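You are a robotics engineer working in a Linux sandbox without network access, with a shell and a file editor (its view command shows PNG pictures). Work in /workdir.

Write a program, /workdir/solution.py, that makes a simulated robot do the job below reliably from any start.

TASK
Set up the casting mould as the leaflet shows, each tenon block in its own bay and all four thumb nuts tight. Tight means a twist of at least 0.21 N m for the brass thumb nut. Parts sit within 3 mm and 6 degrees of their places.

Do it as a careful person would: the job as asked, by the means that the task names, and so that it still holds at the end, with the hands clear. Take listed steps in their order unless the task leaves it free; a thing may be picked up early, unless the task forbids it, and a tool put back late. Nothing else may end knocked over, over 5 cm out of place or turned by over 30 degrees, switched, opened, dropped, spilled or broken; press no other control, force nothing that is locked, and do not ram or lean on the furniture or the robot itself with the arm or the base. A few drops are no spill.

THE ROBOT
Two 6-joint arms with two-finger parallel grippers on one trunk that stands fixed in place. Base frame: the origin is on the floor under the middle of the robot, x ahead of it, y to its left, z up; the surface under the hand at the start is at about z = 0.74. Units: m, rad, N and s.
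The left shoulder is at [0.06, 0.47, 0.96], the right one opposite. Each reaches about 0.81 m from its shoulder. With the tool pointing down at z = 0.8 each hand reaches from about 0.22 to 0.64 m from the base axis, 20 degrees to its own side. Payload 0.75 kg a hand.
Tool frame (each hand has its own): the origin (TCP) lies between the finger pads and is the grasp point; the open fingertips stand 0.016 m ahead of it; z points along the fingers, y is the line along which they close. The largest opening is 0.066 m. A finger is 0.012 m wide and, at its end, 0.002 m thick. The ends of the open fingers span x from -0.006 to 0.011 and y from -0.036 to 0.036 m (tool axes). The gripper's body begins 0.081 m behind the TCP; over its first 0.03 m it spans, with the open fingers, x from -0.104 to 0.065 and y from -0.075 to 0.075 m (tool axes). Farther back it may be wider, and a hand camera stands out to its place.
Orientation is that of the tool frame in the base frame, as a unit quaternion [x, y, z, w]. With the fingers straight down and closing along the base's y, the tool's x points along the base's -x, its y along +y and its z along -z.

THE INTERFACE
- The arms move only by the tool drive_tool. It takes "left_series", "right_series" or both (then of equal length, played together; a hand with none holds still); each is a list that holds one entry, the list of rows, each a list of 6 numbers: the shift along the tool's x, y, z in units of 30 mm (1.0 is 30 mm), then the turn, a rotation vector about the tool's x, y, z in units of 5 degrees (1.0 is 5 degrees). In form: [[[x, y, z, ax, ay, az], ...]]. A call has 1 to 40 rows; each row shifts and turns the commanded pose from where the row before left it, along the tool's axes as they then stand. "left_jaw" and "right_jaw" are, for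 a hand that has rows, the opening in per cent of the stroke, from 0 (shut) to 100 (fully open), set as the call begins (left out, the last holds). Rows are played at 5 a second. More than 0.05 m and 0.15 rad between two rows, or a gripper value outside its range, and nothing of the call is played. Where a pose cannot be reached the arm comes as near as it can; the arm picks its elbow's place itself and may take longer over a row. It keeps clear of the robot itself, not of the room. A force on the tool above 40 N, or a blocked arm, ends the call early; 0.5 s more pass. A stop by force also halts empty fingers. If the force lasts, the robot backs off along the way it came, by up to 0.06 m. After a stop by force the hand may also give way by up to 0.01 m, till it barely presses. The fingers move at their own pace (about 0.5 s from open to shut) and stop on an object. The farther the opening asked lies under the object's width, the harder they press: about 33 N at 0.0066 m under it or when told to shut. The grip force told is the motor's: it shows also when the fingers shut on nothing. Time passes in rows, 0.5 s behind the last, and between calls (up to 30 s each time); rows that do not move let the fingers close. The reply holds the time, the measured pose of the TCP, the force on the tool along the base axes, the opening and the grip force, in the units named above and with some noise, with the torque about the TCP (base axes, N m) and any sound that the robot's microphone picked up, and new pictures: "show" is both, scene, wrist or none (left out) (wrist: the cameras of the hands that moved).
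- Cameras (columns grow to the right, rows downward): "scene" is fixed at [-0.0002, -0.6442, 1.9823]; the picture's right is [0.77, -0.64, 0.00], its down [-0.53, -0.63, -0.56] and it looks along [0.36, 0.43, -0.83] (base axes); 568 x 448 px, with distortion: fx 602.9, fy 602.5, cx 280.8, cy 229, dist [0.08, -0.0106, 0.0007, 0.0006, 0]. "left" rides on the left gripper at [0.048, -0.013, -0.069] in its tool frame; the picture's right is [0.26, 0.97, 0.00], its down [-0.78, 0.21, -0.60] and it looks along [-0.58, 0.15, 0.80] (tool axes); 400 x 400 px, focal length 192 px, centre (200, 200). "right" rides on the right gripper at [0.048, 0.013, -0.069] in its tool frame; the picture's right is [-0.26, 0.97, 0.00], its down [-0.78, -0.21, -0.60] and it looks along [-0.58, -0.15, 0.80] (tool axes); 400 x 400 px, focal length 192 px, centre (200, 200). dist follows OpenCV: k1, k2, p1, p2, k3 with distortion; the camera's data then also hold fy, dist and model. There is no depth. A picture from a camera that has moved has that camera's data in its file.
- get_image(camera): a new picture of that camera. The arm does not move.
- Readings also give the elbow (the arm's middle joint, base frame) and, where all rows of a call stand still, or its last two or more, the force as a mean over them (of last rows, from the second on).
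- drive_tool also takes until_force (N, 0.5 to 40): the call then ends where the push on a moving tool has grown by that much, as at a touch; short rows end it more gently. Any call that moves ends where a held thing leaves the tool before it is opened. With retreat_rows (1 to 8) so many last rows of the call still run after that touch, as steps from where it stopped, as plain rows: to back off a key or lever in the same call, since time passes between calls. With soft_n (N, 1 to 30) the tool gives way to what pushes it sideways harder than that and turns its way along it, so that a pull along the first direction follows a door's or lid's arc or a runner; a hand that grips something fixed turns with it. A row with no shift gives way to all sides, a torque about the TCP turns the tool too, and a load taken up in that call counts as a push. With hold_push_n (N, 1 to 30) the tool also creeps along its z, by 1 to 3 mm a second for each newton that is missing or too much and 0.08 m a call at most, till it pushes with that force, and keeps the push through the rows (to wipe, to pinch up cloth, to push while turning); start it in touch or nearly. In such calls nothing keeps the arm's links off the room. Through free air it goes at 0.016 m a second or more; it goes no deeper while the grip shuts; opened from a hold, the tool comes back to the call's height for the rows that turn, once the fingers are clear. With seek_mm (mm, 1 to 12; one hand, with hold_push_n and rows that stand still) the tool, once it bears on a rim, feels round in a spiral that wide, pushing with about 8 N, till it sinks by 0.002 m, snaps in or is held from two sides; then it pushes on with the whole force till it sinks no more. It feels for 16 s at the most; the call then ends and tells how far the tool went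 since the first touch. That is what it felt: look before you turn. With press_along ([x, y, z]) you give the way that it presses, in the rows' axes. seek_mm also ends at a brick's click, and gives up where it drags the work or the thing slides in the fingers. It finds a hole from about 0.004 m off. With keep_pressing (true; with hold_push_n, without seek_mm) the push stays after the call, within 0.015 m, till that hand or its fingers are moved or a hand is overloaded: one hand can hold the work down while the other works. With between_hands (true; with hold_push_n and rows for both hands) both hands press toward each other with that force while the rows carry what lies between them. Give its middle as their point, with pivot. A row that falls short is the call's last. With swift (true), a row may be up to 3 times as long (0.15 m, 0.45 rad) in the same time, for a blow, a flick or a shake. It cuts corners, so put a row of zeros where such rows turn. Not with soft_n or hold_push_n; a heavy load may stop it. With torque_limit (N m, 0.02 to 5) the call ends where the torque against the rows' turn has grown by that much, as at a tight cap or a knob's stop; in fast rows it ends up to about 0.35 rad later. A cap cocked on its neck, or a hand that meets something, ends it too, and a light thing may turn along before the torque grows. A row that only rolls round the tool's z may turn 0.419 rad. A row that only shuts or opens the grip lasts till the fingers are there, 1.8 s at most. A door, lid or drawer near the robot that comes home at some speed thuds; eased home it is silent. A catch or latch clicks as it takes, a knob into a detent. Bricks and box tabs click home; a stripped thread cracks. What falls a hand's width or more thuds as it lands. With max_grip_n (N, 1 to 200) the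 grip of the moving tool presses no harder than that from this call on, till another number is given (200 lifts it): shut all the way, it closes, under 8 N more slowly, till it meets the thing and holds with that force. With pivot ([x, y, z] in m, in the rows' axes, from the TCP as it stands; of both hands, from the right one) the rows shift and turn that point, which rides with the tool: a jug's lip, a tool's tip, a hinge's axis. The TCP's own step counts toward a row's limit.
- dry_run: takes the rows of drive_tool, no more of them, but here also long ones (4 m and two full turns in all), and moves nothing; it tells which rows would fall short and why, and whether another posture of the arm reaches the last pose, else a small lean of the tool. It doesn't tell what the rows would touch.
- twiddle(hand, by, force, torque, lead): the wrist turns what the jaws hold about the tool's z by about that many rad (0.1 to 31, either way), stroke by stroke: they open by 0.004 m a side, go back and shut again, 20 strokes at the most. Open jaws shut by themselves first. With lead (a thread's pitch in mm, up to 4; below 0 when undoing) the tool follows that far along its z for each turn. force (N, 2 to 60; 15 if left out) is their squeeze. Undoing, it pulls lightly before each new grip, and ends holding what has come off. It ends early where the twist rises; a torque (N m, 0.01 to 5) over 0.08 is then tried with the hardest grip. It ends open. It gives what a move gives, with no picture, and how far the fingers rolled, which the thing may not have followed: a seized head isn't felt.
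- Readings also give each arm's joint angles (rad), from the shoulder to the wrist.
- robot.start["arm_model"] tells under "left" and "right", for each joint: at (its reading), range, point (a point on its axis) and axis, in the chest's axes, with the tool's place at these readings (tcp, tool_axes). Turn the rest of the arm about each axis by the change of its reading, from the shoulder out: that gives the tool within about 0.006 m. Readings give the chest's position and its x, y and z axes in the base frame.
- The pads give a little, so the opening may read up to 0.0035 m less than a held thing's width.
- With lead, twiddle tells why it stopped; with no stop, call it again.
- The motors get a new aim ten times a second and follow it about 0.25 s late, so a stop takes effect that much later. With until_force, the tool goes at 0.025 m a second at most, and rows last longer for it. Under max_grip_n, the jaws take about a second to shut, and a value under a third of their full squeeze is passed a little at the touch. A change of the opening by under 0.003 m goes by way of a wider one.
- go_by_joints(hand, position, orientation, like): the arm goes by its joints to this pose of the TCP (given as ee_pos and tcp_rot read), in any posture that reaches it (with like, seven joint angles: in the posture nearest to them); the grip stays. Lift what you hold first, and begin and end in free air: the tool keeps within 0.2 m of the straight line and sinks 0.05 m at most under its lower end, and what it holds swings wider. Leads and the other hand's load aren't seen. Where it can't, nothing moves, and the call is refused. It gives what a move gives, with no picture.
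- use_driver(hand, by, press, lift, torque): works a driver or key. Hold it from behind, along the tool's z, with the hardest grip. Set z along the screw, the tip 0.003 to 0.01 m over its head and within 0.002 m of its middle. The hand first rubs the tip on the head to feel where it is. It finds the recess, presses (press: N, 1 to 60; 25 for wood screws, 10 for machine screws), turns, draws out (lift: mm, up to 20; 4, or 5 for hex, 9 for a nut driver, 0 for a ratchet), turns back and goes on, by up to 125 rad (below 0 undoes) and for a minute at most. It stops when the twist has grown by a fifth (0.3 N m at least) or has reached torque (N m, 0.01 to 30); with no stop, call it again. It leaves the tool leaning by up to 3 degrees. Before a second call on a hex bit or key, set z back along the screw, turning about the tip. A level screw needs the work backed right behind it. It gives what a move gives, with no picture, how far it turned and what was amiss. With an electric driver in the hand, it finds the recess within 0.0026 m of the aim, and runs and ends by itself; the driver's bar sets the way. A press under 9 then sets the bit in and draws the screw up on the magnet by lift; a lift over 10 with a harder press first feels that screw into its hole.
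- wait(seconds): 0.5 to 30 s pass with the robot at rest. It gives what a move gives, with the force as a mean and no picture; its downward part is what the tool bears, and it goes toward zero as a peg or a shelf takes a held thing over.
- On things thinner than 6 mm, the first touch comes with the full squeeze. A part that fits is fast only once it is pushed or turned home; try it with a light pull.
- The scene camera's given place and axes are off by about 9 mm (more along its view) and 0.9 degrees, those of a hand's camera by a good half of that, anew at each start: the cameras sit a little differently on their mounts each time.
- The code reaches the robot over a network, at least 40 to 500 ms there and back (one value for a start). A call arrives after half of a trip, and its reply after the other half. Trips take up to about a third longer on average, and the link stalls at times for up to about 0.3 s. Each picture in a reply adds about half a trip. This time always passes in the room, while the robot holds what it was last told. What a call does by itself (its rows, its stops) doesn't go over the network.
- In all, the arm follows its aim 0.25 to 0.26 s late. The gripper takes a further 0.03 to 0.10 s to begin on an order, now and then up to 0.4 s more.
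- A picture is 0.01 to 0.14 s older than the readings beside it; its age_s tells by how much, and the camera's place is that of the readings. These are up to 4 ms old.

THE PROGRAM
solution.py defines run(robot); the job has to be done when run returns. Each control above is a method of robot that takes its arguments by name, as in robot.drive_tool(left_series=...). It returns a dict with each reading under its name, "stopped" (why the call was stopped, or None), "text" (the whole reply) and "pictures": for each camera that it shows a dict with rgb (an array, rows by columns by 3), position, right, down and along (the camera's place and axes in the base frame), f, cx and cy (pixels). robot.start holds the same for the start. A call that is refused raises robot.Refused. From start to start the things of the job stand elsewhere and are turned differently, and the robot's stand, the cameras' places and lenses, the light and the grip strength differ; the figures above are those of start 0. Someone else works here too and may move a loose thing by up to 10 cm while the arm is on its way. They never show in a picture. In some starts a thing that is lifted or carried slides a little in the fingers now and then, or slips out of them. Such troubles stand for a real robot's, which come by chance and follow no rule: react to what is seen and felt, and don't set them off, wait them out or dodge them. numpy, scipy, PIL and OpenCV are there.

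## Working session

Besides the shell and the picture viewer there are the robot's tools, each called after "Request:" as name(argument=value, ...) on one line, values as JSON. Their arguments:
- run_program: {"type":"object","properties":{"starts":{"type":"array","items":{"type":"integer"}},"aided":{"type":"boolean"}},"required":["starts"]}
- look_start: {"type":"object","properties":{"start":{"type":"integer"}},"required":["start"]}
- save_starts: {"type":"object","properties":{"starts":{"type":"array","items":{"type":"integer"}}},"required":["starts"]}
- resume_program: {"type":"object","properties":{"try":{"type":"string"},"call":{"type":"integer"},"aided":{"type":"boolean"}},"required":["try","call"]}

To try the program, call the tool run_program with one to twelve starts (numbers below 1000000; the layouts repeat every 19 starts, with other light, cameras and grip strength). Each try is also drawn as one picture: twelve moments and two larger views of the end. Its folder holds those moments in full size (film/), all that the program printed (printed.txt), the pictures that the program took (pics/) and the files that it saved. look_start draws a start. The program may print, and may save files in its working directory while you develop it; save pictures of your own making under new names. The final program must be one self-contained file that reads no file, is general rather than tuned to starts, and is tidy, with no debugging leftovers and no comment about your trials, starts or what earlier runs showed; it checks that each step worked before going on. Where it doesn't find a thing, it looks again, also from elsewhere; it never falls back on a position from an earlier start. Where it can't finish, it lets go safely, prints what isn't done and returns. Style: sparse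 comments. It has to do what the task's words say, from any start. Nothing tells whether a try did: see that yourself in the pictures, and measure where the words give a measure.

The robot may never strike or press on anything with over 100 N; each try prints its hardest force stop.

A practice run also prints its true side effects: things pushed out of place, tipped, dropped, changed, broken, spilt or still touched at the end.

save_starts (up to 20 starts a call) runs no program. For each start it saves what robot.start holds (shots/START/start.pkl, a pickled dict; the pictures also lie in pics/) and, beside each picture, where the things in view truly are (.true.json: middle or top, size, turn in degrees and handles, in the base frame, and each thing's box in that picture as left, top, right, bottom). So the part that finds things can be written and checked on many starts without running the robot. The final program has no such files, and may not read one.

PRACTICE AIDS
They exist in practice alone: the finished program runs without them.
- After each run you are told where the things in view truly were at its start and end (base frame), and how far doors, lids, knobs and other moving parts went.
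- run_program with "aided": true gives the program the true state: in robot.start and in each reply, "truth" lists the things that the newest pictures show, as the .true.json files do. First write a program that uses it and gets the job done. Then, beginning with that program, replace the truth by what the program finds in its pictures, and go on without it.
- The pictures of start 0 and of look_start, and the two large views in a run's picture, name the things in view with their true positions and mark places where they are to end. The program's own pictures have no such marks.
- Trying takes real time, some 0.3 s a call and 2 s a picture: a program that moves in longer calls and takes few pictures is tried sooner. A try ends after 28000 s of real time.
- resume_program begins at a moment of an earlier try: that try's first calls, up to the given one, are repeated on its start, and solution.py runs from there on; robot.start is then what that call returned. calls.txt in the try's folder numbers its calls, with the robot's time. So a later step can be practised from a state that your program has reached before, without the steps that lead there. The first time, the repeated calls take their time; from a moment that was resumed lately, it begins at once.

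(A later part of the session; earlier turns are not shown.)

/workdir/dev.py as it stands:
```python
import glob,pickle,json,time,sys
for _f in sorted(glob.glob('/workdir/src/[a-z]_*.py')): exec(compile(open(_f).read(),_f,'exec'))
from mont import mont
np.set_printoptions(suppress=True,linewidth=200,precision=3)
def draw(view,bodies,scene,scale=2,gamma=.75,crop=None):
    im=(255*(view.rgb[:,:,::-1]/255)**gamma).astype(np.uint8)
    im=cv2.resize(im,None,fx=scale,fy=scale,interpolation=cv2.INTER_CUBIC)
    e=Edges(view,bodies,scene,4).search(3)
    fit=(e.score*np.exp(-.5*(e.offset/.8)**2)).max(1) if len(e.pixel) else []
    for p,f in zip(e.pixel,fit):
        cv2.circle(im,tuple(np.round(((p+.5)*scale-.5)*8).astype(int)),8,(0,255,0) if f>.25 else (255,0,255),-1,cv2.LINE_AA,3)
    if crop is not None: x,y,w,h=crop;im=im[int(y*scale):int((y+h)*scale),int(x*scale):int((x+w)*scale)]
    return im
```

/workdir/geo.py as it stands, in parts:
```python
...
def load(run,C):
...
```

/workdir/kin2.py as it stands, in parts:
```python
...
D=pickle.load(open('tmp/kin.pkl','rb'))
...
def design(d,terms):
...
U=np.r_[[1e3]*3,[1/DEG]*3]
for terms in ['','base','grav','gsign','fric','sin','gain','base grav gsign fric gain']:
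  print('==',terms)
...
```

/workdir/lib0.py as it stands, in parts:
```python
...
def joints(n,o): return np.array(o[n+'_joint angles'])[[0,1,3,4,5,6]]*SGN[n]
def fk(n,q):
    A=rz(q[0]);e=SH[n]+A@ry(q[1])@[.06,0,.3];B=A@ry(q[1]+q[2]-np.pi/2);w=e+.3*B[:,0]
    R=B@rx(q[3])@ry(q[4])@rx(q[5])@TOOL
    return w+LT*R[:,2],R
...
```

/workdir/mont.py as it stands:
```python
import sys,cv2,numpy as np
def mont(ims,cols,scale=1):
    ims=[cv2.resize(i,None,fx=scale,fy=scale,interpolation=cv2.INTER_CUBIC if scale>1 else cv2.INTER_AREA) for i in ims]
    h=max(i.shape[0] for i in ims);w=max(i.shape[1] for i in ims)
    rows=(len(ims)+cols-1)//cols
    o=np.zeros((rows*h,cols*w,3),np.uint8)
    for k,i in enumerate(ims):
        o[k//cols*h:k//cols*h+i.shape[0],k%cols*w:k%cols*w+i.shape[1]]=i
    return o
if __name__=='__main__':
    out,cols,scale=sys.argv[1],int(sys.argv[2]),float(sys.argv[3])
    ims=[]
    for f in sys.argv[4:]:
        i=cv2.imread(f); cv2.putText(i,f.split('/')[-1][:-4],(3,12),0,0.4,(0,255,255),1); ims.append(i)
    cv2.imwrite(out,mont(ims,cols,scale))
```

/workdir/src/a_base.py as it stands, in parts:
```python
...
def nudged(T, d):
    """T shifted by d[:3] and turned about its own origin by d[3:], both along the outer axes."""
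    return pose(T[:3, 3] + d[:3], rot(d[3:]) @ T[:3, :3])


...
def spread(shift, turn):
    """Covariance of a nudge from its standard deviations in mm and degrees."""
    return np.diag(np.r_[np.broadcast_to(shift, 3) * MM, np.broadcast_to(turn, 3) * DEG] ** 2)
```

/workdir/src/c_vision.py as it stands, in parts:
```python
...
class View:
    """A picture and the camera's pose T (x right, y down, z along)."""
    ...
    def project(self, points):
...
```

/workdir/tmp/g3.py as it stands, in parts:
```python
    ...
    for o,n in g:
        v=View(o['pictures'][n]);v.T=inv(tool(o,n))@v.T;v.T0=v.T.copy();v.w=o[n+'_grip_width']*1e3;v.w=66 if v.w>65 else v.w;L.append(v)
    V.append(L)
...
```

View /workdir/tmp/a.png

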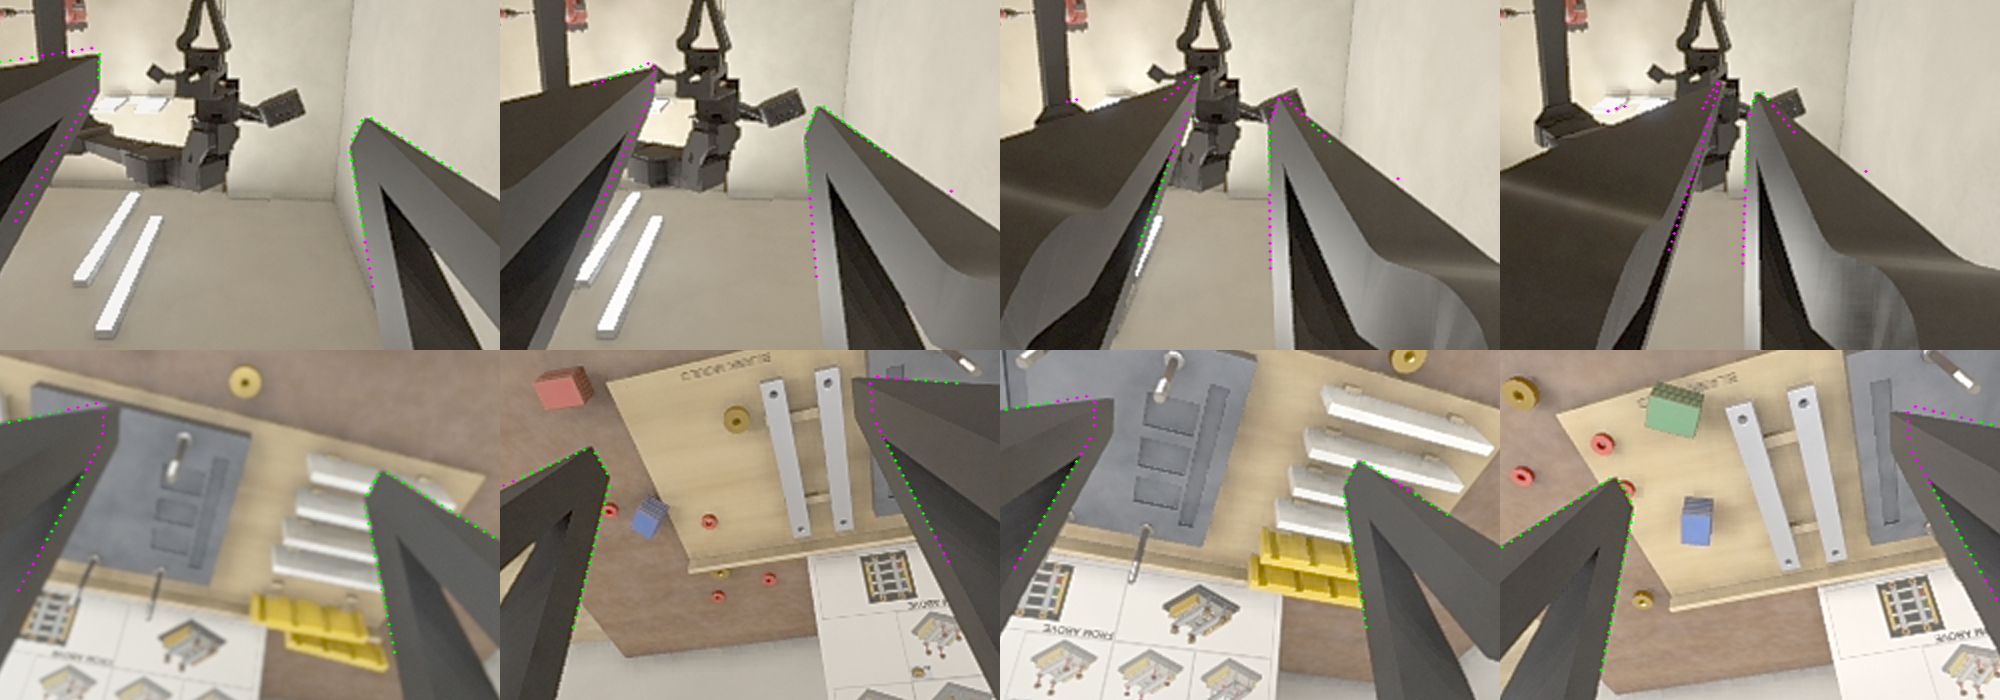

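```bash
cd /workdir && export OPENBLAS_NUM_THREADS=1 && cat > tmp/g4.py <<'E'
import sys;sys.path.insert(0,'/workdir')
src=open('/workdir/kin2.py').read().split("for terms in")[0];exec(src)
from scipy.optimize import least_squares
from scipy.ndimage import distance_transform_edt as edt, map_coordinates
A=[]
for g in range(4):
    G=D[22*g:22*g+22];M=[design(d,'base') for d in G];sd=M[0][1];y=[gap(d['read'],d['T']) for d in G]
    W=[np.linalg.inv(np.linalg.inv(d['info'])+spread(.3,.05)) for d in G]
    H=np.diag(1/sd**2)+sum(m[0].T@w@m[0] for m,w in zip(M,W));x=np.linalg.solve(H,sum(m[0].T@w@yy for m,w,yy in zip(M,W,y)))
    print(x[6:12]*U,np.sqrt(np.diag(np.linalg.inv(H)))[6:12]*U)
    log=[o for o in pickle.load(open('runs/005_start%d/log.pkl'%(3,7)[g//2],'rb')) if o['n']==G[0]['n']]
    pic=dict(log[0]['o']['pictures'][G[0]['n']]);pic['rgb']=np.percentile([o['o']['pictures'][G[0]['n']]['rgb'] for o in log],75,axis=0)
    v=View(pic);v.T=nudged(inv(G[0]['tool'])@G[0]['read'],x[6:12]);A.append(v)
    m=v.rgb.mean(2)<68;v.sdf=edt(~m)-edt(m)+np.where(m,.5,-.5)
def lines(P,w=66):
    x0,tip,a0,a1,b0,b1,c0,c1=P;t=np.linspace(0,1,12)[:,None];L=[]
    for g in(-1,1):
        for p,q in(((-a0,b0,tip),(-a1,b1,tip-38)),((a0,b0,tip),(-a0,b0,tip)),((a0,c0,tip),(a1,c1,tip-38))):
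            r=np.array(p)*(1-t)+np.array(q)*t;r[:,0]+=x0;r[:,1]=g*(r[:,1]+w/2);L.append(r*MM)
    return np.vstack(L)
P0=np.array([2.5,16,4.5,17,0,3.5,1.5,19])
def res(z):
    out=[(z[:8]-P0)/[1,1,1,2,1,2,1,3]]
    for k,v in enumerate(A):
        T=v.T;d=z[8+6*k:14+6*k];v.T=nudged(T,d/U);p=v.project(lines(z[:8]));v.T=T
        out+=[map_coordinates(v.sdf,p.T[::-1],order=1,mode='nearest'),d/[.7,.7,.7,.2,.2,.3]]
    return np.concatenate(out)
z=least_squares(res,np.r_[P0,np.zeros(24)],loss='soft_l1',diff_step=None,x_scale=1).x
print(z[:8],z[8:].reshape(4,6),np.abs(res(z)).mean())
ims=[]
for k,v in enumerate(A):
    im=cv2.resize((255*(v.rgb[:,:,::-1]/255)**.6).astype(np.uint8),None,fx=2,fy=2)
    for p in v.project(lines(z[:8])): cv2.circle(im,tuple(np.round((p+.5)*2-.5).astype(int)),1,(0,255,0),-1)
    ims.append(im[230:600,100:700])
cv2.imwrite('tmp/a.png',mont(ims,2))
E
python3 tmp/g4.py
```

```text
[ 3.818  3.66   2.055  0.121 -0.407 -0.166] [0.149 0.385 0.437 0.022 0.022 0.44 ]
[ 0.691  4.78  -4.332 -0.322  0.085 -0.073] [0.162 0.391 0.377 0.026 0.022 0.44 ]
[-0.475  0.785 -3.179  0.279  0.256 -0.299] [0.146 0.382 0.453 0.021 0.019 0.44 ]
[ 2.725  1.737 -6.358 -0.203 -0.391 -0.111] [0.166 0.397 0.456 0.027 0.024 0.44 ]
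[ 2.418 15.349  4.578 14.03  -0.209  1.82   4.157 15.633] [[ 0.235 -0.301 -0.241  0.028  0.016  0.283]
 [-0.476 -0.611  0.283 -0.514 -0.161  0.473]
 [ 0.862 -0.345 -0.09   0.253 -0.073 -0.109]
 [-0.378 -0.049  0.365 -0.183 -0.073 -0.106]] 0.3298371214244759
```

View /workdir/tmp/a.png

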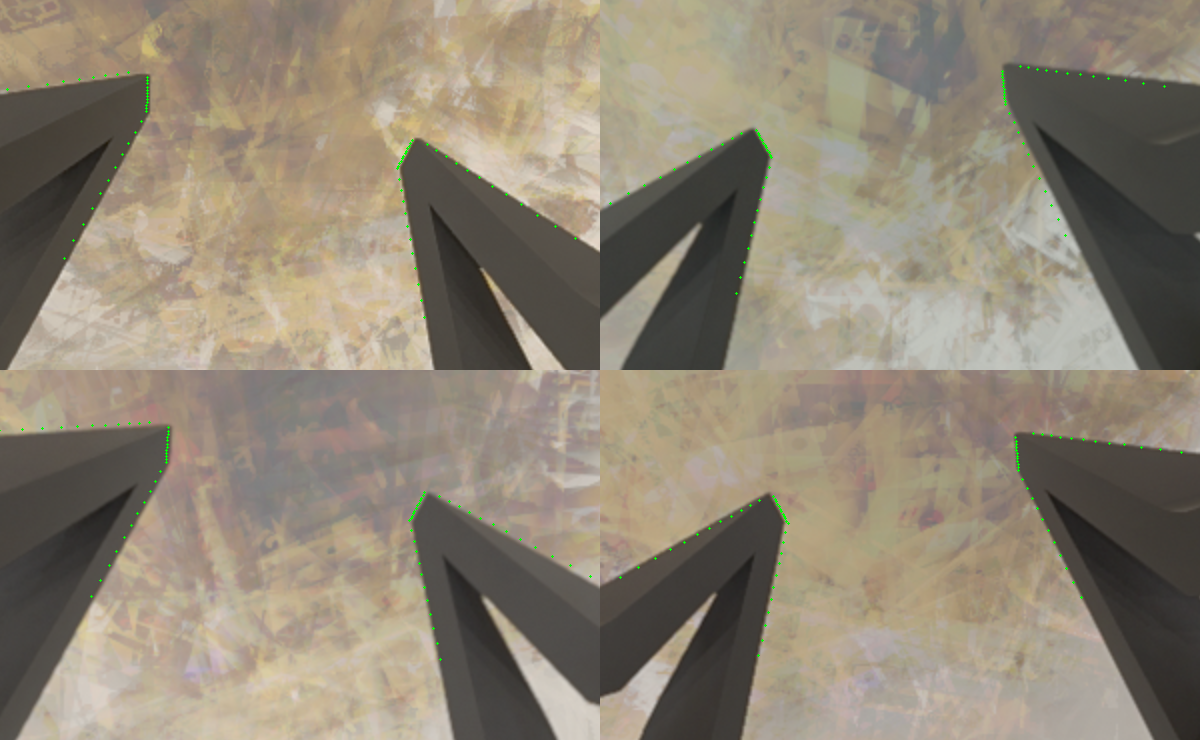

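```bash
cd /workdir && export OPENBLAS_NUM_THREADS=1
cat > tmp/q1.py <<'E'
import sys;sys.path.insert(0,'/workdir')
from dev import *
import lib0
log,pics=pickle.load(open('runs/006_start3/log.pkl','rb'))
t=2*np.pi/4096;E=[]
for l in log[:22]:
    o=l['o'];q=lib0.joints('left',o);p,R=lib0.fk('left',q);p2,_=lib0.fk('left',np.round(q/t)*t)
    E.append(np.r_[(o['left_ee_pos']-p)*1e3,(o['left_ee_pos']-p2)*1e3,q/t-np.round(q/t)])
print(np.array(E)[::3]);print(np.std(E,0))
print({k:v for k,v in pics[0]['pictures']['left'].items() if k!='rgb'});print(pics[0]['text']);print([k for k in pics[0]])
for k in range(19):
    o=pickle.load(open(f'shots/{k}/start.pkl','rb'))
    if k%4==0: print(k,o['chest position'],np.array(o['chest axes'])[0],[(np.array(o[n+'_ee_pos'])-lib0.fk(n,lib0.joints(n,o))[0])*1e3 for n in('left','right')],o['left_ee_pos'],o['right_ee_pos'])
# rectified scene pictures
ims=[]
for k in(0,4,5,12):
    v=View(pickle.load(open(f'shots/{k}/start.pkl','rb'))['pictures']['scene'])
    x,y=np.meshgrid(np.arange(1.1,-.2,-.003),np.arange(.9,-.8,-.003),indexing='ij');px=v.project(np.dstack([x,y,0*x+.74])).astype(np.float32)
    im=cv2.remap((255*(v.rgb[:,:,::-1]/255)**.6).astype(np.uint8),px[...,0],px[...,1],cv2.INTER_LINEAR)
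    for g in np.arange(0,1.1,.2): im[int((1.1-g)/.003),::3]=(0,255,255)
    for g in np.arange(-.6,.9,.2): im[::3,int((.9-g)/.003)]=(0,255,255)
    ims.append(im)
cv2.imwrite('tmp/a.png',mont(ims,2))
E
python3 tmp/q1.py
```

```text
[[ 0.285  0.275  0.509  0.236  0.231  0.442 -0.127 -0.025  0.228  0.38  -0.26  -0.07 ]
 [ 0.057  0.593  0.928  0.024  0.47   1.138 -0.127 -0.158 -0.032  0.076 -0.127 -0.07 ]
 [ 0.105  0.276  1.398 -0.011  0.214  0.81  -0.127  0.449  0.272  0.076 -0.253 -0.07 ]
 [ 0.047  0.51   0.596 -0.087  0.469  0.137 -0.127  0.405 -0.032  0.076  0.31  -0.07 ]
 [-0.083  0.884  0.311 -0.301  0.904 -0.396 -0.127  0.405  0.405  0.076  0.133 -0.07 ]
 [ 0.269  0.446  0.498  0.236  0.325  0.214 -0.127  0.405 -0.203  0.076 -0.    -0.07 ]
 [ 0.26   0.953  0.33   0.088  0.867 -0.233 -0.127  0.405  0.234 -0.228 -0.044  0.234]
 [ 0.069  0.573  0.639 -0.089  0.552  0.157 -0.127  0.405 -0.032  0.076  0.437 -0.07 ]]
[0.138 0.211 0.383 0.162 0.227 0.471 0.    0.239 0.193 0.127 0.298 0.127]
{'position': array([0.358, 0.137, 1.062]), 'right': array([1.   , 0.004, 0.007]), 'down': array([-0.009,  0.377,  0.926]), 'along': array([ 0.001, -0.926,  0.377]), 'f': 191.6, 'cx': 200.0, 'cy': 200.0, 'age_s': 0.047}
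time: 130.5
left_ee_pos: [0.3577, 0.0563, 1.0927]
left_tcp_rot: [0.627, 0.481, -0.371, 0.487]
left_wrist_force: [-4.9, 2.7, 0.7]
left_mean force: [-5.74, 3.13, -0.02]
left_torque: [0.17, -0.12, 0.21]
left_grip_width: 0.0658
left_grip_force: 0.1
left_joint angles: [0.639, 0.105, 0.0, 1.841, 1.543, 0.887, -2.115]
left_elbow: [0.1359, 0.4181, 1.2517]
right_ee_pos: [0.3604, -0.1016, 1.0004]
right_tcp_rot: [0.706, 0.708, 0.002, -0.001]
right_wrist_force: [-7.2, -9.7, -3.3]
right_mean force: [-7.41, -9.55, -3.43]
right_torque: [0.14, -0.04, 0.0]
right_grip_width: 0.0662
right_grip_force: 0.1
right_joint angles: [0.887, 0.412, 0.0, 1.194, 0.0, 1.531, 2.456]
right_elbow: [0.1689, -0.3334, 1.2098]
left joints allow a turn about the tool's z of: [0.873, -5.061]
chest position: [0.0001, -0.0002, 0.96]
chest axes: [[1.0, 0.0, 0.0], [0.0, 1.0, 0.0], [0.0, 0.0, 1.0]]
['stopped', 'text', 'time', 'left_ee_pos', 'left_tcp_rot', 'left_wrist_force', 'left_mean force', 'left_torque', 'left_grip_width', 'left_grip_force', 'left_joint angles', 'left_elbow', 'right_ee_pos', 'right_tcp_rot', 'right_wrist_force', 'right_mean force', 'right_torque', 'right_grip_width', 'right_grip_force', 'right_joint angles', 'right_elbow', "left joints allow a turn about the tool's z of", 'chest position', 'chest axes', 'pictures']
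0 [0.0001, -0.0, 0.9599] [ 1. -0.  0.] [array([ 0.008,  0.533, -0.764]), array([-0.76 , -0.354,  0.057])] [0.27, 0.1028, 1.058] [0.3006, -0.186, 1.0836]
4 [0.0, 0.0001, 0.9599] [ 1. -0.  0.] [array([-0.423,  0.291, -0.327]), array([ 0.057, -0.468, -0.385])] [0.2625, 0.1214, 1.0901] [0.2661, -0.1121, 1.0681]
8 [0.0001, 0.0, 0.9599] [ 1. -0.  0.] [array([-0.509, -0.007, -0.058]), array([-0.591, -0.477,  0.233])] [0.3347, 0.1109, 1.0007] [0.3081, -0.1727, 1.0913]
12 [0.0, -0.0002, 0.96] [ 1. -0.  0.] [array([-0.571, -0.157,  0.211]), array([ 0.18 , -0.494,  0.02 ])] [0.3419, 0.0855, 0.9684] [0.3156, -0.159, 1.064]
16 [-0.0001, 0.0002, 0.9601] [ 1. -0.  0.] [array([-0.268,  0.198,  0.619]), array([ 0.015, -0.779,  0.135])] [0.3956, 0.1293, 0.9686] [0.3119, -0.1667, 1.0956]
```

View /workdir/tmp/a.png

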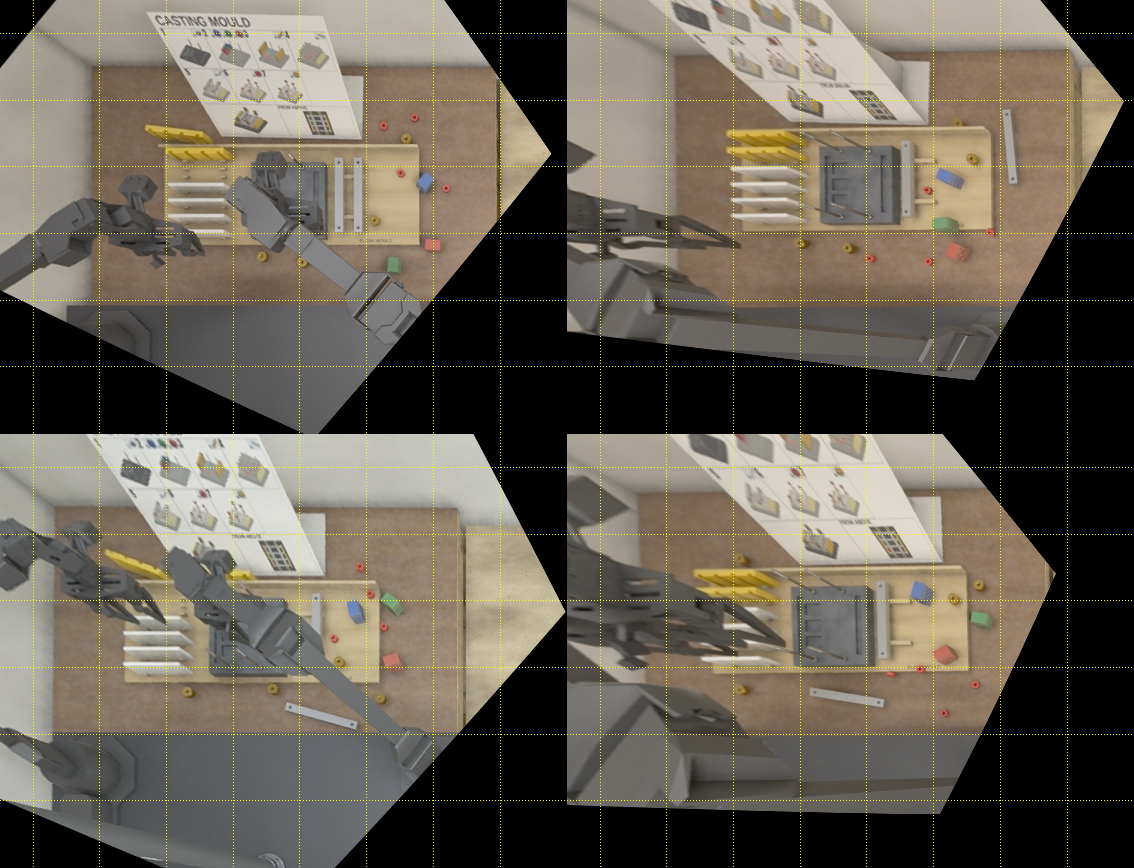

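```bash
cd /workdir && export OPENBLAS_NUM_THREADS=1 && cat > tmp/q2.py <<'E'
import sys;sys.path.insert(0,'/workdir')
from dev import *
D=pickle.load(open('tmp/kin.pkl','rb'))
V=[]
for g in range(4):
    G=D[22*g:22*g+22];log=[o for o in pickle.load(open('runs/005_start%d/log.pkl'%(3,7)[g//2],'rb')) if o['n']==G[0]['n']]
    for d,o in zip(G,log):
        v=View(o['o']['pictures'][d['n']]);v.T=d['T'];V.append(v)
print(V[0].T[:3,3])
C=np.array([.495,.022,.752]) if V[0].T[2,3]>.7 else np.zeros(3)
def rect(v,x0,x1,y0,y1,z,S=4):
    x,y=np.meshgrid(np.arange(x1,x0,-1/S),np.arange(y1,y0,-1/S),indexing='ij');px=v.project(np.dstack([x,y,0*x+z])*MM+C).astype(np.float32)
    im=cv2.remap((255*(v.rgb[:,:,::-1]/255)**.8).astype(np.uint8),px[...,0],px[...,1],cv2.INTER_CUBIC)
    for g in range(-400,400,20):
        if x0<g<x1: im[int((x1-g)*S),::4]=(0,0,255) if g%100==0 else (255,0,0)
        if y0<g<y1: im[::4,int((y1-g)*S)]=(0,0,255) if g%100==0 else (255,0,0)
    return im
def best(p,n,vs):
    p=np.array(p)*MM+C
    return sorted([v for v in vs if (np.abs(v.project(p)-[200,130])<[150,100]).all()],key=lambda v:norm(v.T[:3,3]-p))[:n]
a=[rect(v,-130,170,160,350,10,3) for v in best((0,255,10),2,V[:22])]+[rect(v,-130,170,-280,-90,10,3) for v in best((0,-177,10),1,V[22:44])]
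cv2.imwrite('tmp/a.png',np.hstack(a))
E
python3 tmp/q2.py
```

```text
[0.353 0.011 1.01 ]
```

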